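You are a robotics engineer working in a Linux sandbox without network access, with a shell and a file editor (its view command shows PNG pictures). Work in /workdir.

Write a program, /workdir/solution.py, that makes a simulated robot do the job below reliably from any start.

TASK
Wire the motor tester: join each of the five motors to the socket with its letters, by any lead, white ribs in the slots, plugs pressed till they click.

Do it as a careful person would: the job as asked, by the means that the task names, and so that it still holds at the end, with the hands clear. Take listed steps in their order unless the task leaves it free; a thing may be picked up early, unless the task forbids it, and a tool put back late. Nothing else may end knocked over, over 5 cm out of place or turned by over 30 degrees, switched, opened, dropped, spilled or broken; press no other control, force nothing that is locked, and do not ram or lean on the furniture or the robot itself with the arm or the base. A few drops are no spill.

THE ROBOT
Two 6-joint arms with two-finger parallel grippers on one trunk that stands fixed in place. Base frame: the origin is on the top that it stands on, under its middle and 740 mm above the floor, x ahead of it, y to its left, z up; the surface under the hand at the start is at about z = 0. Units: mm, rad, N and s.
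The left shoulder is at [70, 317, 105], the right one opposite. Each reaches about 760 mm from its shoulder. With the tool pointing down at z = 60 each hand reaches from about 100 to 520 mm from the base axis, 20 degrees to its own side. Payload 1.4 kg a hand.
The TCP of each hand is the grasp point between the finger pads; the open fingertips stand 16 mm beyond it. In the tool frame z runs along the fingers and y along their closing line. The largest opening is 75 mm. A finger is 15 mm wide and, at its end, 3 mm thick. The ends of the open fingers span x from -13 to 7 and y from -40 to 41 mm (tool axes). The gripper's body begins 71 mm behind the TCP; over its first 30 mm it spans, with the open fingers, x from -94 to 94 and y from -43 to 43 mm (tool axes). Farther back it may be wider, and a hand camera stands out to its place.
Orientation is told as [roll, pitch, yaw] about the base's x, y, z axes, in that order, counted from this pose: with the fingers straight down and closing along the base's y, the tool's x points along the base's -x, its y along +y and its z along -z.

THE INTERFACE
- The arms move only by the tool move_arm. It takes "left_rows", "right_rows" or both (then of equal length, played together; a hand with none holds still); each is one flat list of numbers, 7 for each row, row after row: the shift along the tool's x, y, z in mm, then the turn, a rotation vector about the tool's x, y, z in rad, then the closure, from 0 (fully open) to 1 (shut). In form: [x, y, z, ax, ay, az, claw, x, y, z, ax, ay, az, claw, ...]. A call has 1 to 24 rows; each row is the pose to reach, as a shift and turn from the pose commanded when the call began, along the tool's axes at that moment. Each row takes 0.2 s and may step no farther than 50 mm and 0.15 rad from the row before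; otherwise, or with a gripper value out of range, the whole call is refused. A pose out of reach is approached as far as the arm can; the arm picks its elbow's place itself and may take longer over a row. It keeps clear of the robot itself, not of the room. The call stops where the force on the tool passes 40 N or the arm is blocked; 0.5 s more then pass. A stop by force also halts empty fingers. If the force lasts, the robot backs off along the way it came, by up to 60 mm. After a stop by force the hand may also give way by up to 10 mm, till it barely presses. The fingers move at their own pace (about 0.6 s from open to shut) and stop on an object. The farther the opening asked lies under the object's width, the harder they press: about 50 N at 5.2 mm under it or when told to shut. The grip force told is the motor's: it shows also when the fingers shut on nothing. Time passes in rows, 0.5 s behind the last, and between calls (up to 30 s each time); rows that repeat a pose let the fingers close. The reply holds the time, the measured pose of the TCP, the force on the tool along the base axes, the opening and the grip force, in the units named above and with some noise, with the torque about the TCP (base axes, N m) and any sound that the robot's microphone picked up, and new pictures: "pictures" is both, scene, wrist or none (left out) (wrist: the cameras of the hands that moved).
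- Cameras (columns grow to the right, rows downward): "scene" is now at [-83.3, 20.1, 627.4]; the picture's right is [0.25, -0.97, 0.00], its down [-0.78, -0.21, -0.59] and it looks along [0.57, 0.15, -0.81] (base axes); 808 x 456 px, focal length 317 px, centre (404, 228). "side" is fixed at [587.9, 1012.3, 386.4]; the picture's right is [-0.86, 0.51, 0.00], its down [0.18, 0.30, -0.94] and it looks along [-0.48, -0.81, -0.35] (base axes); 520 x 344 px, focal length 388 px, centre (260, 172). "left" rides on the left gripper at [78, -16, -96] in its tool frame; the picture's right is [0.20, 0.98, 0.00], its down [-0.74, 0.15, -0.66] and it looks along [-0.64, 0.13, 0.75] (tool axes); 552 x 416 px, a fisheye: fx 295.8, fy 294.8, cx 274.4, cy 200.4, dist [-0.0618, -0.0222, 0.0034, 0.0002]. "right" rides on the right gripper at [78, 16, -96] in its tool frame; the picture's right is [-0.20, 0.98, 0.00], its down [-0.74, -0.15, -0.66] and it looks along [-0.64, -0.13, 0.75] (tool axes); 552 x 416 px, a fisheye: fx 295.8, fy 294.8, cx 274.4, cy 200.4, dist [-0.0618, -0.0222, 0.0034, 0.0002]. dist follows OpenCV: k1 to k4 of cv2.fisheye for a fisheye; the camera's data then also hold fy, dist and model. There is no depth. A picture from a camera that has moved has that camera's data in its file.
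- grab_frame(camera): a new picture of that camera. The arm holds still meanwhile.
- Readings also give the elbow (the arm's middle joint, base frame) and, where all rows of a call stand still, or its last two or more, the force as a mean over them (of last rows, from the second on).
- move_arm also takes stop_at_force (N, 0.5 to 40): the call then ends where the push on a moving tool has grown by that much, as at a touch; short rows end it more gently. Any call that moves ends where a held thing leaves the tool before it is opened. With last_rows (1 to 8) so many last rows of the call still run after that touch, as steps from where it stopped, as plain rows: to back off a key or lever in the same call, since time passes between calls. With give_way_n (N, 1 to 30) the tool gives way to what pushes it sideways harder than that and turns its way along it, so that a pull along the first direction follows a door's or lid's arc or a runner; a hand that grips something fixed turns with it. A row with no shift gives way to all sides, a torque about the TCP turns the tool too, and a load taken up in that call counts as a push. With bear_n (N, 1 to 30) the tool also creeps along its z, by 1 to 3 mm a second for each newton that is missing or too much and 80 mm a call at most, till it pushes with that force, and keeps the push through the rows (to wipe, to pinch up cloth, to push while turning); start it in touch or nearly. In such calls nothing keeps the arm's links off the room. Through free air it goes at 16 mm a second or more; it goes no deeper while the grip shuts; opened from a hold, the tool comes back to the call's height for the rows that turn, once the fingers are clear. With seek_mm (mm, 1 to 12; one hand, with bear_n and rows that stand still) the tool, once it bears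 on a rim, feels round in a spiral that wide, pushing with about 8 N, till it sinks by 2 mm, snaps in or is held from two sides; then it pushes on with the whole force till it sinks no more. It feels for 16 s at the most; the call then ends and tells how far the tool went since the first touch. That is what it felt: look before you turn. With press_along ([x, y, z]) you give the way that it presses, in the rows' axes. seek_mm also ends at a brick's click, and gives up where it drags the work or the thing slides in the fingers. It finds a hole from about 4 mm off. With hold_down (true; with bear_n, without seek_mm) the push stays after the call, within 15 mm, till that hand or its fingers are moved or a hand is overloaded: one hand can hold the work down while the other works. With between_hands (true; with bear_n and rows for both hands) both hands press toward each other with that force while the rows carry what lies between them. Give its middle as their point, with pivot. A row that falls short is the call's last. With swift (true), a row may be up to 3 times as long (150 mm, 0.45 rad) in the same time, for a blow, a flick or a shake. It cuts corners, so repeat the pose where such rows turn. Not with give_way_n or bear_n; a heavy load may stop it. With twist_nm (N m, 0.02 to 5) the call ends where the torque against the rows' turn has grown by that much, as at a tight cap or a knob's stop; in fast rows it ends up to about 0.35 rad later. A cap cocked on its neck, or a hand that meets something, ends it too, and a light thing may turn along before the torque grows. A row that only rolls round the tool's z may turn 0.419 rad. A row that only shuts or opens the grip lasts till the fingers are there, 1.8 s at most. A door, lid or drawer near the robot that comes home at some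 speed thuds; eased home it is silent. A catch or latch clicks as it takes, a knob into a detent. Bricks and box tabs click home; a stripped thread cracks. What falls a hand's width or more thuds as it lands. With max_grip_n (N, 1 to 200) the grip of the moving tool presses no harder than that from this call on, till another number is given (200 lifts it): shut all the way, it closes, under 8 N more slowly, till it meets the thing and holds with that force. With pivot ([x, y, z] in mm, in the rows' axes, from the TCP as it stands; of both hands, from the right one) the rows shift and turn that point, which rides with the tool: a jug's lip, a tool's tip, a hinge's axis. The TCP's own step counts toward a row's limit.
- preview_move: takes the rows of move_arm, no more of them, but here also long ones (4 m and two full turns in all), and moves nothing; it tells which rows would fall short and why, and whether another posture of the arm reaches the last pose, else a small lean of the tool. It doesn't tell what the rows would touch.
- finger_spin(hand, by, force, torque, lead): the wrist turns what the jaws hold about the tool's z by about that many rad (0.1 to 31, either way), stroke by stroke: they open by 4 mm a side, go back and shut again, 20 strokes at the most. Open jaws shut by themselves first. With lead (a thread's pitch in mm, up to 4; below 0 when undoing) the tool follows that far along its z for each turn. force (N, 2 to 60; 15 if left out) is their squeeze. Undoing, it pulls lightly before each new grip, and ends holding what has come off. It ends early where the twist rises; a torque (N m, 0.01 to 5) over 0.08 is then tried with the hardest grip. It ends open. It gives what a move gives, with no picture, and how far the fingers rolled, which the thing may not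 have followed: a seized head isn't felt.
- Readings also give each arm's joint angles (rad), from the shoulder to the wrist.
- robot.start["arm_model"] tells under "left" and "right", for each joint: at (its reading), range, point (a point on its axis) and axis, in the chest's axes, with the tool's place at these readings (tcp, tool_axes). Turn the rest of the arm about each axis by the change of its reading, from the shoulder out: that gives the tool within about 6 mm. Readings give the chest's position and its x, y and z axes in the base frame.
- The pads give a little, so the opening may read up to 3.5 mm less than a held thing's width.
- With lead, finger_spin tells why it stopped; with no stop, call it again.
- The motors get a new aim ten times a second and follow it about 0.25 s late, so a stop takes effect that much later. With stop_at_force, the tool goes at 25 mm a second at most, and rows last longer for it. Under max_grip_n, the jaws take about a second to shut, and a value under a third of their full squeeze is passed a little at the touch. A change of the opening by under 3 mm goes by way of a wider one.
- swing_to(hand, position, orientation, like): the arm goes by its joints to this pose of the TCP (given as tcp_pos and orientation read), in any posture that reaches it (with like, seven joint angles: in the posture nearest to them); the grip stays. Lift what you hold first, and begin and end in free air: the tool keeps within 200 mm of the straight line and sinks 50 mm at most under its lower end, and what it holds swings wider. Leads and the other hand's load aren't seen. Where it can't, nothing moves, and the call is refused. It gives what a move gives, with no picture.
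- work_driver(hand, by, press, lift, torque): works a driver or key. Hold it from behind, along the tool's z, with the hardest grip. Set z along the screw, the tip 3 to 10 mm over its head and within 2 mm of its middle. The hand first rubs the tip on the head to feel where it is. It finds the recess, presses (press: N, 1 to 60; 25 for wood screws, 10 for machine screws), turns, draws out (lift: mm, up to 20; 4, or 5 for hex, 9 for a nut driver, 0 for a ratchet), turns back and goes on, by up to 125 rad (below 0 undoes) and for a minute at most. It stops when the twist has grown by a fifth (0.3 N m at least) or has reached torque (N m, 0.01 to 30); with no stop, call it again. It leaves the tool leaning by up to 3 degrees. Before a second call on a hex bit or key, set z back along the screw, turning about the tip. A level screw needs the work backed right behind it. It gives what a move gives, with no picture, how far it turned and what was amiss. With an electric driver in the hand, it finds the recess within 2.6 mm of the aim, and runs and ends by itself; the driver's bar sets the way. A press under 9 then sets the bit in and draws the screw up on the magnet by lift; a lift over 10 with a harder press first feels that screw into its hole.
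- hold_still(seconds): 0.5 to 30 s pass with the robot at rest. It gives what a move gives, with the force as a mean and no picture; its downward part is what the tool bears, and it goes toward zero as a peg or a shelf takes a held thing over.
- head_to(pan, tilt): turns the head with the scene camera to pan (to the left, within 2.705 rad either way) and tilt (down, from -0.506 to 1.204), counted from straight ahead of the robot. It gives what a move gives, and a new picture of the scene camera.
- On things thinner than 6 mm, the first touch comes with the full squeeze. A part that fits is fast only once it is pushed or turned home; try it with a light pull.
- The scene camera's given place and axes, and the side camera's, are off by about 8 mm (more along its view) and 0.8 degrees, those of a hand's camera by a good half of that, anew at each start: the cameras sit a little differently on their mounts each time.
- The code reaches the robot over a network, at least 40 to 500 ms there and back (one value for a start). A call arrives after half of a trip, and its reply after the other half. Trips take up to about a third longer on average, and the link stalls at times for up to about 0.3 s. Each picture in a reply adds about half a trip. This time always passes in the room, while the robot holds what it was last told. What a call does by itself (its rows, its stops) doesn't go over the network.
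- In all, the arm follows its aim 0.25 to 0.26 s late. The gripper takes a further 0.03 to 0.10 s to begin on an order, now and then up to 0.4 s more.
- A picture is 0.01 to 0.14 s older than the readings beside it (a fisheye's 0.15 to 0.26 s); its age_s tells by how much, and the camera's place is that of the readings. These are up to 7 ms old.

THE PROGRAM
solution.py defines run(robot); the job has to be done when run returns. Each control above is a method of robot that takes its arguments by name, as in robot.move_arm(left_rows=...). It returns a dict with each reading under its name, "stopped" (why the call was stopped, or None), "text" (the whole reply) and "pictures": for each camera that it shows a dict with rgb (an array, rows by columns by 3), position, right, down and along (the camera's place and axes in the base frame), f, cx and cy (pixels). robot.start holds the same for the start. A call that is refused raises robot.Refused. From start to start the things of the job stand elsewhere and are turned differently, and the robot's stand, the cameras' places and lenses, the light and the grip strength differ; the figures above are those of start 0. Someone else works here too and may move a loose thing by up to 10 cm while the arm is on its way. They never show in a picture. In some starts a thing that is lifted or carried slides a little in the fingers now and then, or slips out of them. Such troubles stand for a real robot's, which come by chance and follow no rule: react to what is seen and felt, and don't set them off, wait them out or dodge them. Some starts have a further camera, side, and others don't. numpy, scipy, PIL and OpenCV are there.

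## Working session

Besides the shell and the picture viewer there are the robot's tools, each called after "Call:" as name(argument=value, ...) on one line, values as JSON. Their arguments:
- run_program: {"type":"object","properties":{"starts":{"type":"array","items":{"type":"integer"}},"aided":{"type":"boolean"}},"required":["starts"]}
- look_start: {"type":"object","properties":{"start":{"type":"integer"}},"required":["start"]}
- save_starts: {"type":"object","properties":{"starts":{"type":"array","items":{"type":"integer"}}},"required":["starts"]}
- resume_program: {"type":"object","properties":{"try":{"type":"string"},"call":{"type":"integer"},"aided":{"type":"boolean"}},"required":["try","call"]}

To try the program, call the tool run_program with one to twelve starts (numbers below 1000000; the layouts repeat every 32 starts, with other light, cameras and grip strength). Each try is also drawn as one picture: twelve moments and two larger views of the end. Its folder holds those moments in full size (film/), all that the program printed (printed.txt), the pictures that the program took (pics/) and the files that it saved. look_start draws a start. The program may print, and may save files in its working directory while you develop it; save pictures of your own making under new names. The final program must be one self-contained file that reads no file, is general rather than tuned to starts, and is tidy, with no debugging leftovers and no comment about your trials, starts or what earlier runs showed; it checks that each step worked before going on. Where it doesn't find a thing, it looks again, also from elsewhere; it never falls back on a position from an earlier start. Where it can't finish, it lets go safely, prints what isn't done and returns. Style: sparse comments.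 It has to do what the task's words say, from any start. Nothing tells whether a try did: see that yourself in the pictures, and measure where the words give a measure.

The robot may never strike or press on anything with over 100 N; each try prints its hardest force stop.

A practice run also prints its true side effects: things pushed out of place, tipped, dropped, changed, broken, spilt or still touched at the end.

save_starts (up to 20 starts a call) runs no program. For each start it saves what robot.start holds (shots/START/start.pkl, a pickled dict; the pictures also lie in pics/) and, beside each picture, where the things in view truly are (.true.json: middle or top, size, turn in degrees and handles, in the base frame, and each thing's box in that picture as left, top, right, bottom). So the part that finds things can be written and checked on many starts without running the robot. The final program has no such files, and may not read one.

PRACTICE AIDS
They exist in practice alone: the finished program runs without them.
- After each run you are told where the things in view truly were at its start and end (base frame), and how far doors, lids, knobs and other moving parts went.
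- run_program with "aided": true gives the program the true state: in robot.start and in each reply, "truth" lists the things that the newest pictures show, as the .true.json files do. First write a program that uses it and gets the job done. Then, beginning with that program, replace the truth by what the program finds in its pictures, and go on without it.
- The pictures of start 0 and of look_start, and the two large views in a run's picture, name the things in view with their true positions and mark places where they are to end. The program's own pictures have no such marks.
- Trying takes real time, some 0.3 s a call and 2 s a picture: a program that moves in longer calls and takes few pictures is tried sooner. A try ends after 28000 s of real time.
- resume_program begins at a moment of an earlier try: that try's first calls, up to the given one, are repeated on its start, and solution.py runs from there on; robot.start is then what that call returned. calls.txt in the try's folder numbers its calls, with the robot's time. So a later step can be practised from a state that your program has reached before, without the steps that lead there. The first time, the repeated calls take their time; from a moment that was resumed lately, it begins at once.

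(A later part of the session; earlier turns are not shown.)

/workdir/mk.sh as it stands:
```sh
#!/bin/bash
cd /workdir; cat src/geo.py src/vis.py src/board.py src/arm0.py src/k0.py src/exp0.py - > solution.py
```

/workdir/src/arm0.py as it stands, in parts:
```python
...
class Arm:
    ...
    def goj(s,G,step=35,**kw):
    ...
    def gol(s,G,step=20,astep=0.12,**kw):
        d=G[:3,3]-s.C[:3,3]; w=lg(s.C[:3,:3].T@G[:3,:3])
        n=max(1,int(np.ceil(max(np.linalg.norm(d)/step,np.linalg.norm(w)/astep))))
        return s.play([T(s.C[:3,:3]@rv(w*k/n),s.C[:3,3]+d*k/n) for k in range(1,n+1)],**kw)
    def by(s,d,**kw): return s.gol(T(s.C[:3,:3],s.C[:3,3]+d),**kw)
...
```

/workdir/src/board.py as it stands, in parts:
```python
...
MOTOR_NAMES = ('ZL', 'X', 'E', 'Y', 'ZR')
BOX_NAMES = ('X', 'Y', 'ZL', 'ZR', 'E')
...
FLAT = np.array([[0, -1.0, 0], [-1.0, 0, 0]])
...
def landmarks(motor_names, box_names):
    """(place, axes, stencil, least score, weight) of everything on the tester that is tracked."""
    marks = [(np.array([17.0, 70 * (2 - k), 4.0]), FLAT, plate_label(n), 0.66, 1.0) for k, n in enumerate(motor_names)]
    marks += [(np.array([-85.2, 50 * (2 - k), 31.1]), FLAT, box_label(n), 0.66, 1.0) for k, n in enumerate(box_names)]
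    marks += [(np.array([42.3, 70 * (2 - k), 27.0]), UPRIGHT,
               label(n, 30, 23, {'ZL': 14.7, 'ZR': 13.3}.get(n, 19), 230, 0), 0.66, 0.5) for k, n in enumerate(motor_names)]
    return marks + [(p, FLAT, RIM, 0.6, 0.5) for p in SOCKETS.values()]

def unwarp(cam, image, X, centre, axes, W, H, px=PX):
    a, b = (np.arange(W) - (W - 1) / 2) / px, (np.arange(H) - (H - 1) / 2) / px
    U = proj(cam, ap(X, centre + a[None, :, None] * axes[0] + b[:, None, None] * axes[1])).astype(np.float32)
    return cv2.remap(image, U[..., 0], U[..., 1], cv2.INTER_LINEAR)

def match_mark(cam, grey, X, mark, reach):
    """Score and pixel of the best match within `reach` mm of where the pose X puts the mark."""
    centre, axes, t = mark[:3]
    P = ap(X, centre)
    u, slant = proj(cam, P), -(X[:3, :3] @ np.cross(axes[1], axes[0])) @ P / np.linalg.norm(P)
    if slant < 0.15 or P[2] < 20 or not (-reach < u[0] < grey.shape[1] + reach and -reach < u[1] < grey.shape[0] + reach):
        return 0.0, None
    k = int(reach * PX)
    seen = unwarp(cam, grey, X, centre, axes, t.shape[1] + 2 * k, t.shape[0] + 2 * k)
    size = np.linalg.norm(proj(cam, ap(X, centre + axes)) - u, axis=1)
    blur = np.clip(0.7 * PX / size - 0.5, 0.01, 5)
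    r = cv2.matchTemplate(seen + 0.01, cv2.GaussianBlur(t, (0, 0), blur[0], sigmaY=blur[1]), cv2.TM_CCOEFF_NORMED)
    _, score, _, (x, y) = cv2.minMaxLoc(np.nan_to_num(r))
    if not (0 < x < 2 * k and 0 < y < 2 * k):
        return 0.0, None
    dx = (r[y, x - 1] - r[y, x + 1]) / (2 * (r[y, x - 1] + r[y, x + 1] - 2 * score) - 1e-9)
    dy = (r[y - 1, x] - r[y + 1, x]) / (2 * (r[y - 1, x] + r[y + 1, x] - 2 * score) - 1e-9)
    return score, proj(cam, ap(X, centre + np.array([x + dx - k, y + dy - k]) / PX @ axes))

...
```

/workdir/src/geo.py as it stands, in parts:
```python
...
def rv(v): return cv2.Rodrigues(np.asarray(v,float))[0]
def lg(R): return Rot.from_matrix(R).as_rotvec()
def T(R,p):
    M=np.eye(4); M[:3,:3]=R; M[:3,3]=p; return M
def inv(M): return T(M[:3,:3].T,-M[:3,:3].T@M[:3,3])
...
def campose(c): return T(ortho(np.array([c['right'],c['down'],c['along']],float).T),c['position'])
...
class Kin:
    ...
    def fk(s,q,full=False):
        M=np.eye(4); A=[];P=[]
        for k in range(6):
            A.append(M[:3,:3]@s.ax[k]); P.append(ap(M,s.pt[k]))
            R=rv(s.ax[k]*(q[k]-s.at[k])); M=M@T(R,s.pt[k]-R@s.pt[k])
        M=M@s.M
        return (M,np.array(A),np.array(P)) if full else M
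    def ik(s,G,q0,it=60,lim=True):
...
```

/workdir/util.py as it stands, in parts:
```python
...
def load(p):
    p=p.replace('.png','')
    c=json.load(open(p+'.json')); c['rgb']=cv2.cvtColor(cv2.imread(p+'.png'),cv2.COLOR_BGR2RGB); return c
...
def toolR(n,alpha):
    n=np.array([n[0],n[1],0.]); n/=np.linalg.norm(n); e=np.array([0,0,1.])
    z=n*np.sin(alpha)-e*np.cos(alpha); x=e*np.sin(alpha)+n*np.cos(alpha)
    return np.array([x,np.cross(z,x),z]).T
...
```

View /workdir/v/a.png

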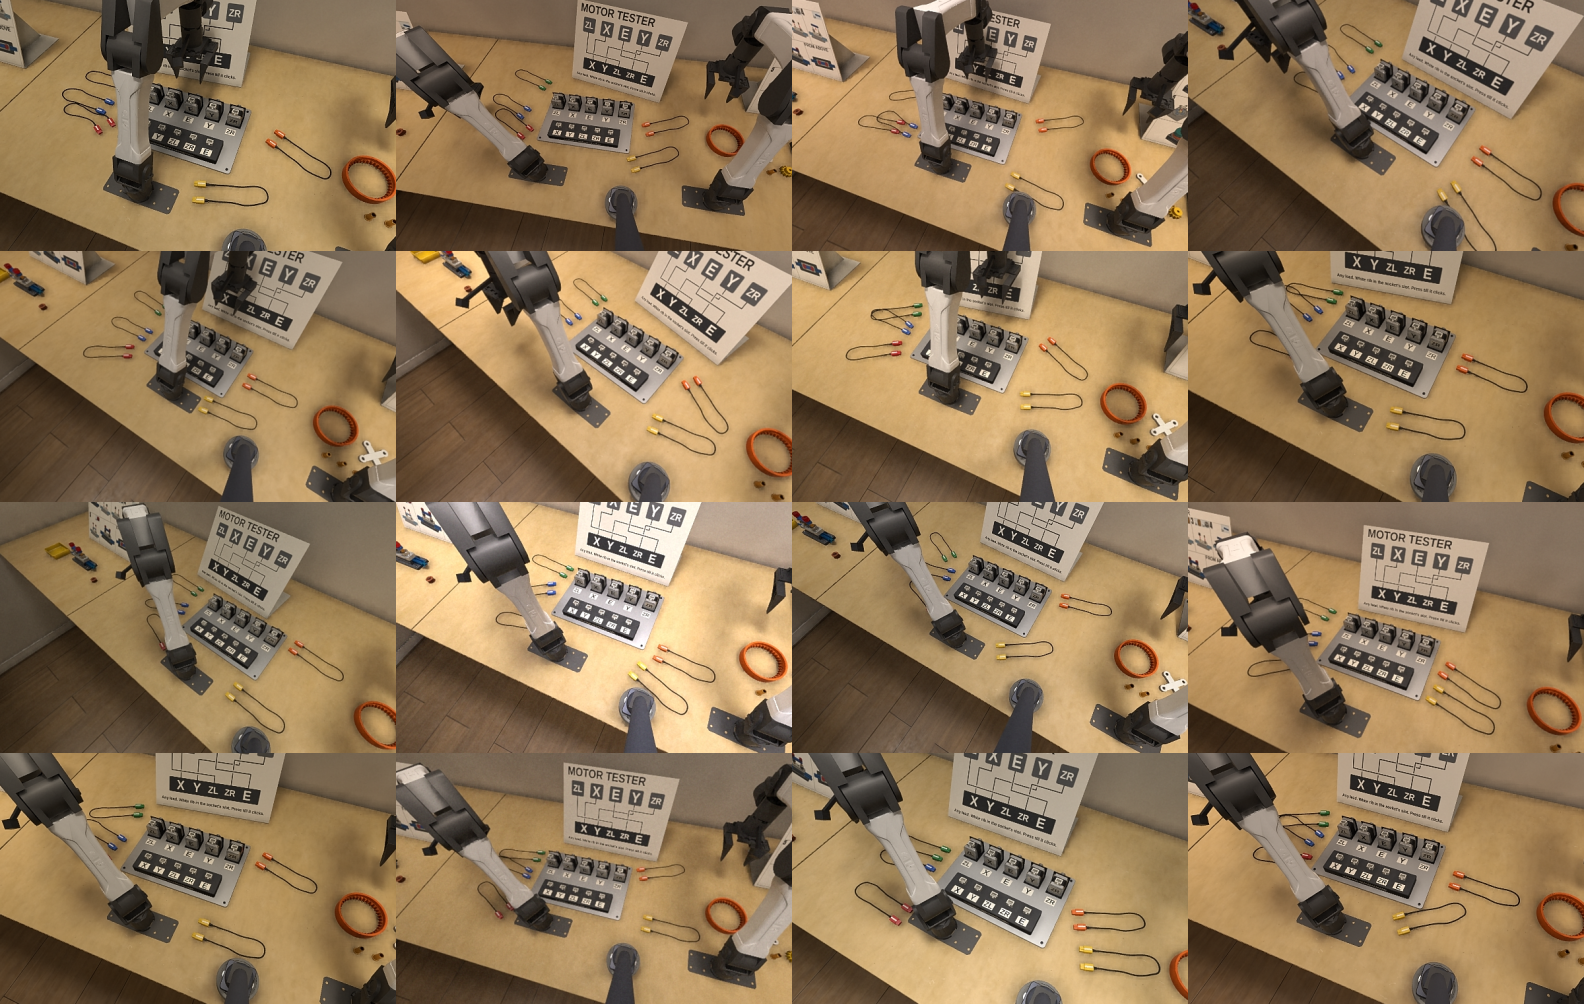

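```bash
cd /workdir && cat > t2.py <<'EOF'
from util import *
import time
MARKS=landmarks(MOTOR_NAMES,BOX_NAMES)
def search_board(cam, marks, centre=(300.0, 270.0), span=(260, 380)):
    grey = cv2.cvtColor(cam['rgb'], cv2.COLOR_RGB2GRAY).astype(np.float32)
    best = (0.0, None)
    stencils = [cv2.GaussianBlur(cv2.resize(m[2], None, fx=0.25, fy=0.25, interpolation=cv2.INTER_AREA), (0, 0), 0.6) for m in marks[:10]]
    for yaw in np.radians(np.arange(-45, 46, 2.0)):
        B = T(rv([0, 0, yaw]), [*centre, 0])
        votes = 0
        for m, t in zip(marks, stencils):
            seen = unwarp(cam, grey, inv(campose(cam)) @ B, m[0], FLAT, span[1] + t.shape[1], span[0] + t.shape[0], 0.5)
            score = np.nan_to_num(cv2.matchTemplate(seen + 0.01, t, cv2.TM_CCOEFF_NORMED))
            votes = votes + np.maximum(cv2.dilate(score, np.ones((3, 3))) - 0.45, 0)
        _, top, _, (x, y) = cv2.minMaxLoc(cv2.GaussianBlur(votes, (0, 0), 0.8))
        if top > best[0]:
            best = top, B @ T(np.eye(3), np.array([x - span[1] / 2, y - span[0] / 2]) * 2 @ FLAT)
    return best
if __name__=='__main__':
  out={}
  for s in range(32):
    c=load(f'shots/{s}/pics/000_scene'); t=time.time(); sc,B=search_board(c,MARKS,span=(140,200))
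    out[s]=B
    print(s,round(sc,2),B[:3,3],np.degrees(lg(B[:3,:3]))[2].round(1),round(time.time()-t,1),c['position'],c['f'])
  pickle.dump(out,open('boards.pkl','wb'))
EOF
python3 t2.py
```

```text
0 3.08 [306.03 271.89   0.  ] -1.0 1.3 [-83.3, 20.1, 627.4] 317.0
1 2.51 [304.21 258.07   0.  ] 1.0 0.9 [-89.0, 25.1, 623.0] 366.4
2 3.12 [296.08 160.05   0.  ] -1.0 0.9 [-91.3, 10.8, 617.3] 274.2
3 2.44 [247.69 287.09   0.  ] 1.0 0.9 [-92.3, 22.9, 619.1] 274.2
4 2.86 [244.15 261.02   0.  ] 1.0 0.9 [-104.4, 38.7, 615.7] 360.5
5 1.88 [250.86 335.15   0.  ] 1.0 0.9 [-103.6, 36.1, 615.0] 293.3
6 3.37 [298.95 329.99   0.  ] 1.0 0.9 [-106.1, 45.8, 618.4] 332.7
7 1.81 [249.27 311.12   0.  ] 1.0 0.8 [-100.8, 24.9, 612.7] 313.6
8 3.01 [299.97 272.     0.  ] 1.0 0.9 [-98.7, 29.1, 615.8] 378.7
9 3.35 [293.86 277.89   0.  ] 1.0 0.9 [-100.9, 48.7, 624.3] 289.3
10 3.0 [316.91 218.29   0.  ] 1.0 0.8 [-97.6, 27.4, 616.0] 303.0
11 3.26 [291.62 291.86   0.  ] 1.0 0.8 [-104.1, 31.6, 612.8] 289.9
12 3.65 [294.07 265.9    0.  ] 1.0 0.8 [-84.4, 30.7, 630.4] 342.0
13 3.21 [301.93 274.03   0.  ] 1.0 0.8 [-94.2, 25.5, 618.3] 358.8
14 3.59 [250.78 225.13   0.  ] 1.0 0.8 [-91.2, 18.4, 618.9] 278.2
15 3.23 [243.14 220.98   0.  ] -1.0 0.9 [-95.4, 34.3, 620.8] 377.7
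16 2.71 [318.17 260.32   0.  ] 1.0 0.9 [-93.1, 25.6, 619.2] 368.2
17 3.76 [291.83 260.14   0.  ] -1.0 0.9 [-109.4, 44.3, 615.3] 319.2
18 3.01 [292.28 253.86   0.  ] 1.0 0.9 [-94.6, 25.8, 618.1] 347.3
19 2.58 [299.79 258.     0.  ] -1.0 0.7 [-97.6, 26.0, 615.6] 349.6
20 2.59 [309.96 272.17   0.  ] 1.0 0.9 [-114.1, 50.6, 616.3] 314.2
21 2.25 [298.14 278.03   0.  ] -1.0 0.8 [-106.2, 43.7, 617.1] 283.5
22 3.54 [297.83 279.96   0.  ] 1.0 0.8 [-94.2, 28.1, 619.1] 330.1
23 2.32 [303.93 274.07   0.  ] 1.0 0.8 [-98.0, 46.9, 625.6] 296.5
24 3.59 [302.03 268.04   0.  ] 1.0 0.8 [-108.0, 43.0, 615.4] 284.7
25 2.76 [295.9  264.07   0.  ] -1.0 0.8 [-89.7, 21.4, 619.6] 365.3
26 3.29 [300.63 234.01   0.  ] 1.0 0.9 [-89.1, 34.7, 627.1] 314.3
27 2.87 [312.24 283.79   0.  ] -1.0 0.9 [-96.7, 24.9, 615.9] 374.9
28 3.29 [298.8  223.97   0.  ] 1.0 1.0 [-95.4, 28.3, 618.2] 310.0
29 3.34 [296.07 265.93   0.  ] 1.0 0.8 [-101.7, 21.1, 611.1] 303.8
30 2.53 [293.13 319.89   0.  ] 1.0 0.9 [-100.1, 41.6, 620.6] 336.5
31 3.55 [295.86 277.93   0.  ] 1.0 0.9 [-99.2, 36.1, 618.3] 340.2
```

```bash
cd /workdir && python3 - <<'EOF'
s=open('t2.py').read()
f=s[s.index('def search_board'):s.index("if __name__")].replace('np.arange(-45, 46, 2.0)','np.arange(-20, 21, 2.0)').replace('span=(260, 380)','span=(140, 220)')
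b=open('src/board.py').read()
if 'def search_board' not in b:
    b=b.replace('def match_mark',f+'\ndef match_mark'); open('src/board.py','w').write(b)
EOF
./mk.sh <<'EOF'
def run(robot):
    L=Arm(robot,'left',Kin(robot.start,'left')); d=np.radians
    sc,B=search_board(robot.start['pictures']['scene'],MARKS); print(sc,B[:3,3])
    p=L.M[:3,3]; u=p[:2]-[60,300]; u=u/np.linalg.norm(u)
    L.by([-50*u[0],-50*u[1],50])
    rng=np.random.default_rng(1); log=[]
    poses=[((-60,0,190),180,0),((-40,90,130),180,0),((-55,100,95),180,-10),((-55,0,95),180,-10),((-55,-100,95),180,-10),((30,-140,115),180,-10),((30,0,115),180,-10),((30,140,115),180,-10),
       ((-60,100,130),-100,-20),((-80,150,110),-90,-20),((-60,0,150),-120,10),((-60,-60,150),110,10),((-80,-150,110),90,-20),((-40,-100,130),120,-20),((-80,200,170),150,0),((-80,-200,170),-150,0),((-100,0,220),180,-20),((-60,0,190),180,0)]
    for p,yaw,al in poses:
        G=B@T(toolR([np.cos(d(yaw)),np.sin(d(yaw))],d(al)),p)
        q,e=L.K.ik(G,L.qc)
        if e>1e-3: print('skip',p); continue
        r=L.goj(G,claw=1-30/75,hold=2,pictures='wrist'); print((L.K.ik(L.M,L.q)[0]-L.qc)*1000,(L.K.fk(L.q)-L.M)[:3,3],L.F)
        log.append(dict(C=L.C,M=L.M,q=L.q,qc=L.qc,F=L.F,w=L.w,cam=r['pictures']['left']))
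    pickle.dump(dict(log=log,B=B,start={k:robot.start[k] for k in ('arm_model','chest position')}),open('sweep.pkl','wb'))
EOF
```

```text
(no output)
```

Call:
run_program(starts=[0,1,2,4,6,10])

```text
start 0: the program ran to its end; ended at 43 s after 17 calls; force stops 0; side effects: none; picture: runs/009_start0/film.png
truly, at the start (base frame, mm): red-plugged lead middle [182.0, 601.0, 3.0]; red lead plug middle [186.0, 494.0, 6.0], turned 14.0 degrees; red lead plug middle [229.0, 504.0, 6.0], turned 14.0 degrees; blue-plugged lead middle [299.0, 609.0, 3.0]; blue lead plug middle [278.0, 503.0, 6.0], turned 0.0 degrees; blue lead plug middle [322.0, 503.0, 6.0], turned 0.0 degrees; green-plugged lead middle [399.0, 597.0, 3.0]; green lead plug middle [386.0, 489.0, 6.0], turned 5.0 degrees; green lead plug middle [430.0, 493.0, 6.0], turned 5.0 degrees; yellow-plugged lead middle [126.0, 26.0, 3.0]; yellow lead plug middle [103.0, 132.0, 6.0], turned -179.0 degrees; yellow lead plug middle [147.0, 132.0, 6.0], turned -179.0 degrees; orange-plugged lead middle [343.0, -84.0, 3.0]; orange lead plug middle [336.0, 24.0, 6.0], turned 172.0 degrees; orange lead plug middle [380.0, 18.0, 6.0], turned 172.0 degrees; ring gear middle [290.0, -265.0, 14.0], turned -90.0 degrees
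truly, at the end (base frame, mm): red-plugged lead middle [182.0, 601.0, 3.0]; red lead plug middle [186.0, 494.0, 6.0], turned 14.0 degrees; red lead plug middle [229.0, 504.0, 6.0], turned 14.0 degrees; blue-plugged lead middle [299.0, 609.0, 3.0]; blue lead plug middle [278.0, 503.0, 6.0], turned 0.0 degrees; blue lead plug middle [322.0, 503.0, 6.0], turned 0.0 degrees; green-plugged lead middle [399.0, 597.0, 3.0]; green lead plug middle [386.0, 489.0, 6.0], turned 5.0 degrees; green lead plug middle [430.0, 493.0, 6.0], turned 5.0 degrees; yellow-plugged lead middle [126.0, 26.0, 3.0]; yellow lead plug middle [103.0, 132.0, 6.0], turned -179.0 degrees; yellow lead plug middle [147.0, 132.0, 6.0], turned -179.0 degrees; orange-plugged lead middle [343.0, -84.0, 3.0]; orange lead plug middle [336.0, 24.0, 6.0], turned 172.0 degrees; orange lead plug middle [380.0, 18.0, 6.0], turned 172.0 degrees; ring gear middle [290.0, -265.0, 14.0], turned -90.0 degrees
3.215223789215088 [304. 272.   0.]
skip (-60, 0, 190)
[-1.16 -8.79 -6.37  4.51 -2.76 -6.14] [ 0.05 -0.27 -0.05] [0.1 0.4 0.5]
[-0.22  5.23 -4.79  3.26  6.87  1.51] [-0.08 -0.07 -0.07] [2.9 0.  1. ]
[ -0.48   9.4  -12.46  -1.04  -4.57  -0.56] [-0.21  0.19 -0.04] [1.4 0.  0.6]
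[-2.48 -6.   10.21  8.72 -6.8  -5.29] [ 0.1  -0.38  0.27] [-1.4  1.4 -2.2]
[10.6  -8.9  13.08 -1.05 -1.63 12.69] [-0.42  0.15 -0.1 ] [-2.8  0.1 -1.6]
[  8.49  10.77 -10.65   6.7   10.58  13.46] [-0.19 -0.02 -0.09] [ 2.4 -0.7  1. ]
[ -0.31 -12.99  15.96  -4.96   9.72   4.72] [-0.18  0.29 -0.45] [-2.2 -1.8 -0.8]
[ -3.66   7.2  -12.25  -3.12  -8.   -12.7 ] [ 0.1   0.07 -0.13] [1.9 1.5 2.5]
[  2.69  -7.42 -10.61   9.27   8.75   2.92] [ 0.01  0.   -0.09] [-0.1 -0.6  0.7]
[ 0.48 -7.54 11.51 -0.42  4.78  6.71] [-0.07 -0.03  0.21] [-1.7  0.3 -1. ]
[-3.46 -6.89 13.83 -3.1  -5.19  8.5 ] [-0.08  0.12  0.02] [-0.8  1.5 -1.6]
[ -3.02  10.42 -12.82  10.49   7.78   4.48] [-0.17 -0.07 -0.48] [ 3.  -1.4  1.2]
[-0.19  7.2  13.2  -6.3  -6.53 -8.97] [-0.03  0.27  0.17] [-1.  -0.3 -2. ]
[-4.91 -7.38 14.39 -7.12 -5.37 -5.31] [ 0.04 -0.25  0.16] [-1.5 -1.  -2.4]
[ -3.68  -7.28   7.04   2.66  -8.66 -11.3 ] [-0.06  0.23 -0.14] [-1.8  1.3 -2.1]
[ 8.64  9.55 -9.   -7.24  2.13  9.47] [ 0.13  0.03 -0.2 ] [ 1.2 -0.8  2.7]
skip (-60, 0, 190)

start 1: the program ran to its end; ended at 48 s after 17 calls; force stops 0; side effects: none; picture: runs/009_start1/film.png
truly, at the start (base frame, mm): red-plugged lead middle [229.0, 604.0, 3.0]; red lead plug middle [185.0, 516.0, 6.0], turned -32.0 degrees; red lead plug middle [223.0, 493.0, 6.0], turned -32.0 degrees; blue-plugged lead middle [281.0, 654.0, 3.0]; blue lead plug middle [251.0, 550.0, 6.0], turned -5.0 degrees; blue lead plug middle [294.0, 546.0, 6.0], turned -5.0 degrees; green-plugged lead middle [385.0, 628.0, 3.0]; green lead plug middle [360.0, 523.0, 6.0], turned -2.0 degrees; green lead plug middle [404.0, 522.0, 6.0], turned -2.0 degrees; yellow-plugged lead middle [135.0, 48.0, 3.0]; yellow lead plug middle [85.0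, 144.0, 6.0], turned -164.0 degrees; yellow lead plug middle [127.0, 156.0, 6.0], turned -164.0 degrees; orange-plugged lead middle [297.0, -102.0, 3.0]; orange lead plug middle [317.0, 5.0, 6.0], turned 158.0 degrees; orange lead plug middle [358.0, -12.0, 6.0], turned 158.0 degrees; ring gear middle [290.0, -265.0, 14.0], turned -90.0 degrees
truly, at the end (base frame, mm): red-plugged lead middle [229.0, 604.0, 3.0]; red lead plug middle [185.0, 516.0, 6.0], turned -32.0 degrees; red lead plug middle [223.0, 493.0, 6.0], turned -32.0 degrees; blue-plugged lead middle [281.0, 654.0, 3.0]; blue lead plug middle [251.0, 550.0, 6.0], turned -5.0 degrees; blue lead plug middle [294.0, 546.0, 6.0], turned -5.0 degrees; green-plugged lead middle [385.0, 628.0, 3.0]; green lead plug middle [360.0, 523.0, 6.0], turned -2.0 degrees; green lead plug middle [404.0, 522.0, 6.0], turned -2.0 degrees; yellow-plugged lead middle [135.0, 48.0, 3.0]; yellow lead plug middle [85.0, 144.0, 6.0], turned -164.0 degrees; yellow lead plug middle [127.0, 156.0, 6.0], turned -164.0 degrees; orange-plugged lead middle [297.0, -102.0, 3.0]; orange lead plug middle [317.0, 5.0, 6.0], turned 158.0 degrees; orange lead plug middle [358.0, -12.0, 6.0], turned 158.0 degrees; ring gear middle [290.0, -265.0, 14.0], turned -90.0 degrees
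2.687018394470215 [304. 256.   0.]
skip (-60, 0, 190)
[ 9.26 11.61 -8.74  4.83 -3.84 13.24] [-0.26 -0.36  0.06] [ 2.  -1.3  1.8]
[ 10.71  11.9  -10.39   2.91   5.78   8.37] [0.34 0.13 0.37] [ 3.6 -0.4  1.2]
[ 1.58  8.92 -8.51  1.27 -8.93  3.59] [ 0.19 -0.12  0.05] [2.3 1.1 0.4]
[-2.48 -5.99  9.92 -3.42 -8.97 -0.41] [ 0.23 -0.15  0.06] [-1.1  2.4 -0.8]
[  3.62 -16.52  23.11 -17.4   -4.78   5.51] [-0.12 -0.12 -0.05] [-3.1  1.4 -2.1]
[ 0.32  9.03 -6.1   5.42  4.49  4.5 ] [-0.34 -0.65  0.11] [ 1.9 -1.4 -0.3]
[ 1.07 -7.82  6.87 -2.16  4.99  4.16] [ 0.29 -0.29  0.43] [-3.  -0.7 -1.5]
[ -4.91   3.72  -9.38  -3.51 -11.74  -7.68] [-0.31 -0.23  0.05] [-0.6  0.3 -0.1]
[ 12.87  11.97 -15.88   8.5    4.68   9.92] [-0.09 -0.41  0.15] [2.6 0.2 1.2]
[ 3.25 -8.49  4.34 -2.84  5.61 15.79] [-0.16  0.1   0.05] [-2.2  0.3 -2.1]
[-8.38 -9.77 11.74 -6.56 -9.1   2.92] [-0.14 -0.2   0.26] [-1.8  2.4 -1.7]
[-3.76  7.88 -9.71  7.85  5.54  5.26] [ 0.11 -0.26  0.22] [ 0.9 -0.8  0.9]
[ 2.7  12.9   5.41  0.32 -1.33 -5.73] [ 0.17 -0.61  0.61] [ 0.5 -0.7 -2. ]
[  8.19 -14.56  20.02  -6.91  -7.11   7.8 ] [-0.02  0.04  0.27] [-1.2 -1.9 -2.3]
[-0.24 -7.53 13.34 -4.73 -4.88 -0.84] [-0.01 -0.3   0.29] [ 0.3  0.7 -0.3]
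[  4.32  10.44 -12.02  10.92  -7.36   3.02] [-0.03 -0.34 -0.13] [ 0.3 -1.8  1.6]
skip (-60, 0, 190)

start 2: the program ran to its end; ended at 37 s after 15 calls; force stops 0; side effects: none; picture: runs/009_start2/film.png
truly, at the start (base frame, mm): red-plugged lead middle [256.0, 494.0, 3.0]; red lead plug middle [187.0, 412.0, 6.0], turned -29.0 degrees; red lead plug middle [225.0, 391.0, 6.0], turned -29.0 degrees; blue-plugged lead middle [337.0, 539.0, 3.0]; blue lead plug middle [275.0, 450.0, 6.0], turned -28.0 degrees; blue lead plug middle [315.0, 434.0, 6.0], turned -22.0 degrees; green-plugged lead middle [497.0, 502.0, 3.0]; green lead plug middle [438.0, 411.0, 6.0], turned -22.0 degrees; green lead plug middle [478.0, 395.0, 6.0], turned -22.0 degrees; yellow-plugged lead middle [188.0, -124.0, 3.0]; yellow lead plug middle [122.0, -38.0, 6.0], turned -154.0 degrees; yellow lead plug middle [161.0, -19.0, 6.0], turned -154.0 degrees; orange-plugged lead middle [340.0, -168.0, 3.0]; orange lead plug middle [276.0, -81.0, 6.0], turned -155.0 degrees; orange lead plug middle [316.0, -62.0, 6.0], turned -155.0 degrees; ring gear middle [290.0, -365.0, 14.0], turned -90.0 degrees
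truly, at the end (base frame, mm): red-plugged lead middle [256.0, 494.0, 3.0]; red lead plug middle [187.0, 412.0, 6.0], turned -29.0 degrees; red lead plug middle [225.0, 391.0, 6.0], turned -29.0 degrees; blue-plugged lead middle [337.0, 539.0, 3.0]; blue lead plug middle [275.0, 450.0, 6.0], turned -28.0 degrees; blue lead plug middle [315.0, 434.0, 6.0], turned -22.0 degrees; green-plugged lead middle [497.0, 502.0, 3.0]; green lead plug middle [438.0, 411.0, 6.0], turned -22.0 degrees; green lead plug middle [478.0, 395.0, 6.0], turned -22.0 degrees; yellow-plugged lead middle [188.0, -124.0, 3.0]; yellow lead plug middle [122.0, -38.0, 6.0], turned -154.0 degrees; yellow lead plug middle [161.0, -19.0, 6.0], turned -154.0 degrees; orange-plugged lead middle [340.0, -168.0, 3.0]; orange lead plug middle [276.0, -81.0, 6.0], turned -155.0 degrees; orange lead plug middle [316.0, -62.0, 6.0], turned -155.0 degrees; ring gear middle [290.0, -365.0, 14.0], turned -90.0 degrees
3.5128369331359863 [296. 160.   0.]
skip (-60, 0, 190)
[ 1.25 10.38 -9.92  8.51 -5.95 -0.77] [0.1  0.33 0.15] [1.9 0.  1.2]
[ 4.78  2.73 -4.07  5.98 -4.58  8.8 ] [-0.1  -0.39  0.14] [ 2.2 -0.9  1.4]
[ 3.96 -6.96 11.13 -5.62 -4.69  1.79] [-0.02  0.2   0.03] [-1.9  1.7 -0.9]
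[ -0.5  -10.02  12.6   -4.77  -6.42  -4.71] [-0.19  0.43 -0.23] [-1.6  2.1 -1.2]
[  6.72 -14.58  17.4  -11.57   3.31   5.49] [-0.07  0.12  0.22] [-3.   3.8 -1.1]
[ 6.47  7.82 -7.29  9.01  8.75  7.17] [ 0.21 -0.06  0.6 ] [ 3.8 -3.2  2.3]
[ 5.7  11.13 -8.92  6.4   5.87  5.67] [-0.3  -0.03  0.15] [ 2.4 -0.6  1.8]
[ -7.2    7.96  -5.63  -7.66 -11.51 -11.62] [0.06 0.05 0.46] [ 2.4 -0.1  0.3]
[ 12.87   7.55 -10.52  12.08  -2.45   2.21] [-0.04 -0.03  0.2 ] [ 0.9 -2.   1.5]
[  2.36  -6.77  14.44 -13.28   9.77  11.89] [-0.46 -0.04  0.51] [-2.1  1.1 -2.6]
skip (-60, -60, 150)
[ 0.84 -7.92  9.26  7.61  2.68  7.6 ] [0.26 0.13 0.49] [-1.1  3.4 -2.3]
[ 7.94 10.51 -3.02 -3.97 -8.54 -5.74] [-0.04  0.41 -0.15] [ 1.6 -2.1  1. ]
[  8.94   2.37  -3.86 -36.44  -5.05   3.97] [ 0.11 -0.03  0.4 ] [2.5 0.5 0.4]
skip (-80, -200, 170)
[ -4.12  13.04  12.31 -25.86 -11.36   2.62] [0.01 0.02 0.38] [ 1.6  0.2 -2. ]
skip (-60, 0, 190)

start 4: the program ran to its end; ended at 37 s after 15 calls; force stops 0; side effects: none; picture: runs/009_start4/film.png
truly, at the start (base frame, mm): red-plugged lead middle [153.0, 595.0, 3.0]; red lead plug middle [140.0, 487.0, 6.0], turned 5.0 degrees; red lead plug middle [183.0, 491.0, 6.0], turned 5.0 degrees; blue-plugged lead middle [280.0, 627.0, 3.0]; blue lead plug middle [228.0, 532.0, 6.0], turned -17.0 degrees; blue lead plug middle [270.0, 520.0, 6.0], turned -17.0 degrees; green-plugged lead middle [416.0, 626.0, 3.0]; green lead plug middle [379.0, 525.0, 6.0], turned -9.0 degrees; green lead plug middle [423.0, 518.0, 6.0], turned -9.0 degrees; yellow-plugged lead middle [46.0, -63.0, 3.0]; yellow lead plug middle [74.0, 42.0, 6.0], turned 154.0 degrees; yellow lead plug middle [113.0, 22.0, 6.0], turned 154.0 degrees; orange-plugged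 lead middle [223.0, -99.0, 3.0]; orange lead plug middle [210.0, 9.0, 6.0], turned 175.0 degrees; orange lead plug middle [254.0, 5.0, 6.0], turned 175.0 degrees; ring gear middle [240.0, -265.0, 14.0], turned -90.0 degrees
truly, at the end (base frame, mm): red-plugged lead middle [153.0, 595.0, 3.0]; red lead plug middle [140.0, 487.0, 6.0], turned 5.0 degrees; red lead plug middle [183.0, 491.0, 6.0], turned 5.0 degrees; blue-plugged lead middle [280.0, 627.0, 3.0]; blue lead plug middle [228.0, 532.0, 6.0], turned -17.0 degrees; blue lead plug middle [270.0, 520.0, 6.0], turned -17.0 degrees; green-plugged lead middle [416.0, 626.0, 3.0]; green lead plug middle [379.0, 525.0, 6.0], turned -9.0 degrees; green lead plug middle [423.0, 518.0, 6.0], turned -9.0 degrees; yellow-plugged lead middle [46.0, -63.0, 3.0]; yellow lead plug middle [74.0, 42.0, 6.0], turned 154.0 degrees; yellow lead plug middle [113.0, 22.0, 6.0], turned 154.0 degrees; orange-plugged lead middle [223.0, -99.0, 3.0]; orange lead plug middle [210.0, 9.0, 6.0], turned 175.0 degrees; orange lead plug middle [254.0, 5.0, 6.0], turned 175.0 degrees; ring gear middle [240.0, -265.0, 14.0], turned -90.0 degrees
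3.011026620864868 [244. 260.   0.]
skip (-60, 0, 190)
[ 2.03  1.89 -6.06  5.46 -4.83 -0.98] [-0.26  0.15  0.3 ] [1.9 0.5 1.8]
[  8.36   7.8  -11.11   7.17  10.78   8.97] [ 0.45 -0.1   0.33] [ 1.5 -1.1  1. ]
[-437.64   25.    -19.98   -2.36  -81.66 -433.4 ] [-0.44  0.5   0.19] [0.9 1.5 1. ]
[-313.41 -148.17   96.79   36.72  -57.63 -314.56] [-0.41  0.43  0.03] [-1.  2. -1.]
[-208.03 -120.78  125.39  -12.08  -42.21 -207.76] [-0.05 -0.08  0.28] [-2.5  1.8 -1.7]
[-272.88   31.43  -24.23    5.84  -38.46 -267.06] [-0.36 -0.09  0.1 ] [ 0.9 -0.9  1.1]
[-194.84  141.09 -129.63   10.21  -16.91 -190.85] [-0.2  -0.04  0.11] [-2.2 -2.7 -2. ]
[-343.53  143.26  -67.52 -163.49  -79.3  -358.5 ] [-0.27 -0.16 -0.11] [1.7 0.  0.7]
[-223.17  208.16 -111.29 -146.64  -47.52 -222.68] [0.26 0.02 0.19] [ 0.2 -2.1  1. ]
skip (-60, 0, 150)
skip (-60, -60, 150)
[-258.31 -166.73   79.64  138.1   -70.94 -243.37] [-0.19 -0.06  0.49] [ 2.3 -1.4  0.8]
[-341.95  -98.66   59.53  103.09 -114.36 -340.45] [-0.33  0.18 -0.2 ] [-1.  0. -2.]
[-154.66  197.22 -156.95  -37.04    1.62 -147.05] [-0.01 -0.09  0.18] [-1.9 -2.3 -2.3]
[-200.14 -165.99  143.1    21.06  -12.86 -199.7 ] [-0.21  0.32  0.18] [ 1.5 -0.9  0.6]
skip (-100, 0, 220)
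skip (-60, 0, 190)

start 6: the program ran to its end; ended at 47 s after 17 calls; force stops 0; side effects: none; picture: runs/009_start6/film.png
truly, at the start (base frame, mm): red-plugged lead middle [213.0, 651.0, 3.0]; red lead plug middle [159.0, 557.0, 6.0], turned -18.0 degrees; red lead plug middle [201.0, 544.0, 6.0], turned -18.0 degrees; blue-plugged lead middle [311.0, 667.0, 3.0]; blue lead plug middle [273.0, 566.0, 6.0], turned -9.0 degrees; blue lead plug middle [317.0, 559.0, 6.0], turned -9.0 degrees; green-plugged lead middle [463.0, 660.0, 3.0]; green lead plug middle [419.0, 561.0, 6.0], turned -12.0 degrees; green lead plug middle [462.0, 552.0, 6.0], turned -12.0 degrees; yellow-plugged lead middle [176.0, -23.0, 3.0]; yellow lead plug middle [127.0, 74.0, 6.0], turned -165.0 degrees; yellow lead plug middle [170.0, 85.0, 6.0], turned -165.0 degrees; orange-plugged lead middle [294.0, -25.0, 3.0]; orange lead plug middle [324.0, 79.0, 6.0], turned 152.0 degrees; orange lead plug middle [363.0, 59.0, 6.0], turned 153.0 degrees; ring gear middle [290.0, -215.0, 14.0], turned -90.0 degrees
truly, at the end (base frame, mm): red-plugged lead middle [213.0, 651.0, 3.0]; red lead plug middle [159.0, 557.0, 6.0], turned -18.0 degrees; red lead plug middle [201.0, 544.0, 6.0], turned -18.0 degrees; blue-plugged lead middle [311.0, 667.0, 3.0]; blue lead plug middle [273.0, 566.0, 6.0], turned -9.0 degrees; blue lead plug middle [317.0, 559.0, 6.0], turned -9.0 degrees; green-plugged lead middle [463.0, 660.0, 3.0]; green lead plug middle [419.0, 561.0, 6.0], turned -12.0 degrees; green lead plug middle [462.0, 552.0, 6.0], turned -12.0 degrees; yellow-plugged lead middle [176.0, -23.0, 3.0]; yellow lead plug middle [127.0, 74.0, 6.0], turned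 -165.0 degrees; yellow lead plug middle [170.0, 85.0, 6.0], turned -165.0 degrees; orange-plugged lead middle [294.0, -25.0, 3.0]; orange lead plug middle [324.0, 79.0, 6.0], turned 152.0 degrees; orange lead plug middle [363.0, 59.0, 6.0], turned 153.0 degrees; ring gear middle [290.0, -215.0, 14.0], turned -90.0 degrees
3.5404515266418457 [298. 330.   0.]
skip (-60, 0, 190)
[ 0.89  9.84 -6.2   3.51  1.36 -4.09] [-0.3   0.43  0.41] [1.6 0.  0.7]
[  7.54  16.88 -18.    10.68  10.26   8.59] [ 0.25 -0.03  0.12] [2.9 0.  1. ]
[ -5.75  15.03 -11.82  -2.29  -8.47  -8.65] [-0.1   0.   -0.03] [2.2 1.5 1.4]
[ 3.15  6.43  1.39  2.3  -9.15 -1.3 ] [-0.15  0.08  0.01] [-0.9  1.5 -1.6]
[-1.69 -9.25 12.4  -4.41 -7.69 -3.7 ] [-0.49 -0.1  -0.02] [-3.3  2.2 -2. ]
[ 3.24 10.9  -7.11  7.94  9.06  5.02] [-0.32  0.2  -0.11] [ 2.9 -0.1  1.4]
[ 0.97 -3.39 10.72 -7.37 11.01  2.91] [-0.07 -0.16 -0.06] [-2.4 -2.7 -2. ]
[  2.43   7.89  -9.31   0.15 -11.4  -11.42] [-0.09  0.42  0.05] [2.4 1.1 1.9]
[  3.92   0.16 -17.87  14.54   2.48   4.05] [ 0.19 -0.06 -0.41] [ 0.  -0.4  1.1]
[-3.37 -8.08  6.98 -3.15  5.1   8.77] [0.26 0.06 0.11] [-2.1 -0.2 -1.5]
[ -3.47   8.09 -10.18   5.19  -8.43   7.5 ] [-0.1   0.01  0.06] [ 1.3 -0.8  1.6]
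[-10.53  17.35 -19.58  12.69   5.24   2.03] [-0.08 -0.13  0.33] [ 1.5 -0.6  2.2]
[ 0.2  -1.28  8.13  0.24 -4.47 -9.78] [-0.32 -0.16 -0.26] [-2.3 -0.2 -1.5]
[ -1.57  -6.35  13.45 -15.85  -6.09   7.12] [-0.62  0.28  0.17] [-2.1 -2.5 -2. ]
[ -7.71   4.44  -4.81  -8.84  -6.34 -13.25] [0.13 0.16 0.09] [1.8 0.3 0.8]
[19.16 -1.8  -3.46 -8.06 19.84 23.75] [0.32 0.35 0.28] [ 2.1 -0.2  2.2]
skip (-60, 0, 190)

start 10: the program ran to its end; ended at 42 s after 16 calls; force stops 0; side effects: none; picture: runs/009_start10/film.png
truly, at the start (base frame, mm): red-plugged lead middle [107.0, 504.0, 3.0]; red lead plug middle [106.0, 396.0, 6.0], turned 11.0 degrees; red lead plug middle [149.0, 404.0, 6.0], turned 11.0 degrees; blue-plugged lead middle [233.0, 548.0, 3.0]; blue lead plug middle [266.0, 445.0, 6.0], turned 29.0 degrees; blue lead plug middle [304.0, 467.0, 6.0], turned 29.0 degrees; green-plugged lead middle [399.0, 550.0, 3.0]; green lead plug middle [362.0, 448.0, 6.0], turned -8.0 degrees; green lead plug middle [406.0, 442.0, 6.0], turned -8.0 degrees; yellow-plugged lead middle [72.0, -66.0, 3.0]; yellow lead plug middle [85.0, 42.0, 6.0], turned 161.0 degrees; yellow lead plug middle [126.0, 28.0, 6.0], turned 161.0 degrees; orange-plugged lead middle [184.0, -118.0, 3.0]; orange lead plug middle [169.0, -11.0, 6.0], turned 176.0 degrees; orange lead plug middle [213.0, -14.0, 6.0], turned 176.0 degrees; ring gear middle [290.0, -315.0, 14.0], turned -90.0 degrees
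truly, at the end (base frame, mm): red-plugged lead middle [107.0, 504.0, 3.0]; red lead plug middle [106.0, 396.0, 6.0], turned 11.0 degrees; red lead plug middle [149.0, 404.0, 6.0], turned 11.0 degrees; blue-plugged lead middle [233.0, 548.0, 3.0]; blue lead plug middle [266.0, 445.0, 6.0], turned 29.0 degrees; blue lead plug middle [304.0, 467.0, 6.0], turned 29.0 degrees; green-plugged lead middle [399.0, 550.0, 3.0]; green lead plug middle [362.0, 448.0, 6.0], turned -8.0 degrees; green lead plug middle [406.0, 442.0, 6.0], turned -8.0 degrees; yellow-plugged lead middle [72.0, -66.0, 3.0]; yellow lead plug middle [85.0, 42.0, 6.0], turned 161.0 degrees; yellow lead plug middle [126.0, 28.0, 6.0], turned 161.0 degrees; orange-plugged lead middle [184.0, -118.0, 3.0]; orange lead plug middle [169.0, -11.0, 6.0], turned 176.0 degrees; orange lead plug middle [213.0, -14.0, 6.0], turned 176.0 degrees; ring gear middle [290.0, -315.0, 14.0], turned -90.0 degrees
3.2066256999969482 [318. 216.   0.]
skip (-60, 0, 190)
[-4.09 -9.36 -7.02 11.56 -5.18 -7.07] [ 0.01 -0.12 -0.15] [-0.3  0.3  0.9]
[  6.48   8.91 -12.06  10.36   6.9    8.3 ] [0.3  0.47 0.05] [ 3.3 -0.6  1.1]
[-6.53 -6.97  7.04  5.49 -9.63 -6.12] [-0.09  0.08 -0.16] [-2.   1.8 -0.8]
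[-6.88 -5.33  9.33 -6.4  -8.61 -7.01] [ 0.24 -0.05  0.23] [-0.7  3.1 -1.8]
[  2.95 -10.16   9.17  -6.08  -1.97   6.1 ] [-0.01  0.2  -0.13] [-4.3  1.8 -1.4]
[ 5.94 13.26 -7.81  5.93  8.54  8.42] [-0.   -0.13  0.03] [ 3.5 -1.9  1.9]
[ 5.26 11.02 -5.17  1.14  9.88  8.95] [-0.08 -0.04 -0.23] [2.5 0.2 0.1]
[-1.6   5.68 -5.86 -7.81 -4.65 -6.28] [ 0.09  0.03 -0.29] [1.9 1.7 1.7]
[  1.14   7.37 -15.27  11.89   4.18   3.53] [-0.08 -0.18 -0.09] [ 2.1 -0.5  1.2]
[ -6.63 -13.77  15.33 -11.65   9.22   8.54] [ 0.3  -0.25 -0.25] [-2.   0.9 -0.9]
skip (-60, -60, 150)
[-8.5  -7.34 -5.99  4.47  8.26  6.84] [-0.38 -0.08 -0.54] [0.5 0.4 1.6]
[ 7.67  5.5  11.81 -8.66 -8.68 -6.85] [0.44 0.33 0.2 ] [ 0.3 -1.1 -1.3]
[ -3.19   9.83   3.03  -6.98 -10.54  -1.69] [-0.14 -0.14 -0.4 ] [ 1.9 -0.3  0. ]
[ -0.91 -15.91  20.11  -9.96  -4.14  -2.48] [-0.07  0.07 -0.44] [-1.9  3.3 -2.7]
[10.97  3.48 -4.69  7.21 -3.74 14.18] [ 0.46  0.1  -0.17] [ 0.4 -2.7  1.9]
skip (-60, 0, 190)
```

```bash
cd /workdir && ls runs/009_start4; cat runs/009_start4/calls.txt | head -8; python3 - <<'EOF'
from util import *
D=pickle.load(open('runs/009_start4/sweep.pkl','rb'))
for l in D['log'][:5]: print(l['C'][:3,3],l['M'][:3,3],l['q'],l['qc'])
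EOF
```

```text
calls.txt
film
film.png
pics
printed.txt
solution.py
sweep.pkl
1 1.9 s move_arm
2 5.0 s move_arm
3 6.5 s move_arm
4 7.5 s move_arm
5 9.4 s move_arm
6 11.2 s move_arm
7 13.3 s move_arm
8 15.4 s move_arm
[203.99 350.   130.  ] [204.4 349.  131.2] [-0.26 -0.29  2.05  1.39  1.57 -0.26] [-0.26 -0.3   2.06  1.38  1.57 -0.26]
[189. 360.  95.] [189.6 360.5  96.9] [-0.39 -0.5   2.29  1.19  1.51 -0.38] [-0.39 -0.51  2.31  1.18  1.5  -0.39]
[189. 260.  95.] [197.  324.4  97.1] [-0.17 -0.51  2.3   1.19  1.54 -0.17] [ 0.27 -0.54  2.32  1.19  1.62  0.27]
[188.97 160.04  95.  ] [190.6 225.9  93.8] [ 0.46 -0.46  2.29  1.18  1.64  0.45] [ 0.77 -0.31  2.19  1.14  1.69  0.77]
[274. 120. 115.] [275.5 184.2 113.3] [ 0.46 -0.09  1.94  1.15  1.64  0.45] [0.67 0.03 1.82 1.16 1.68 0.66]
```

View /workdir/runs/009_start4/film.png

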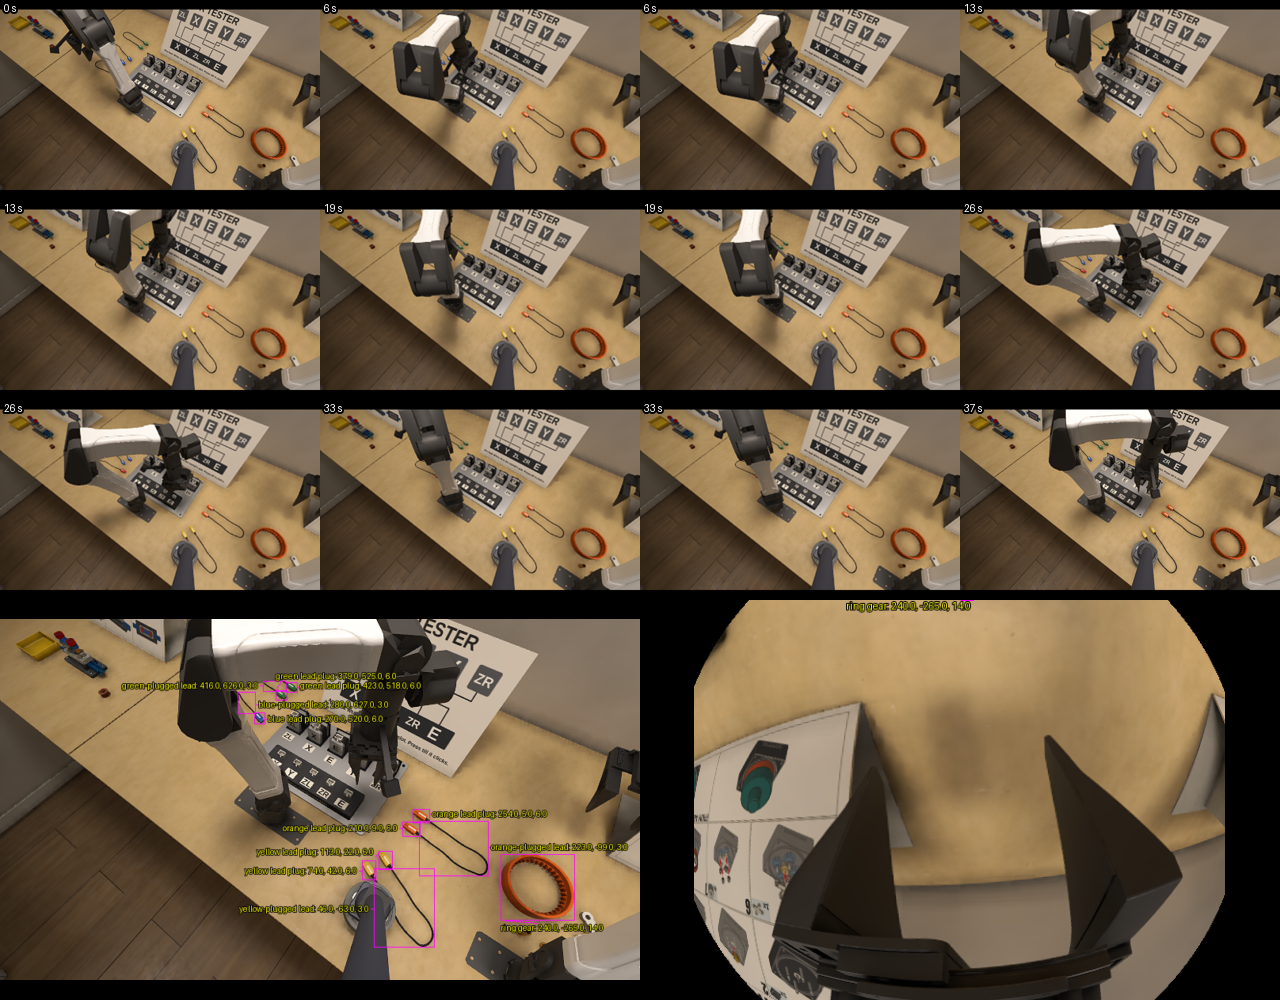

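```bash
cd /workdir && ./mk.sh <<'EOF'
def run(robot):
    L=Arm(robot,'left',Kin(robot.start,'left')); d=np.radians
    L.goj(T(toolR([-1,0],0),[260,300,130]),claw=1-16/75)
    def pv(G):
        D=inv(L.C)@G
        return robot.preview_move(left_rows=[float(v) for v in list(D[:3,3])+list(lg(D[:3,:3]))+[L.claw]])
    r=pv(T(toolR([-1,0],d(-10)),[189,290,95])); print({k:v for k,v in r.items()})
    r=pv(T(toolR([-1,0],d(0)),[240,290,95])); print({k:v for k,v in r.items()})
    out=[]
    for z in (60,95):
      for al in (10,0,-10,-20,-30):
        for x in (160,170,180,190,200,210,220):
            r=pv(T(toolR([-1,0],d(al)),[x,300,z])); out.append((z,al,x,r['text']))
    pickle.dump(out,open('pv.pkl','wb'))
    r=L.gol(T(toolR([-1,0],d(-10)),[170,300,95])); print(r['text'])
EOF
```

```text
(no output)
```

Call:
resume_program(try="009_start4", call=0)

```text
refused: call: 1 to 15 in that try
```

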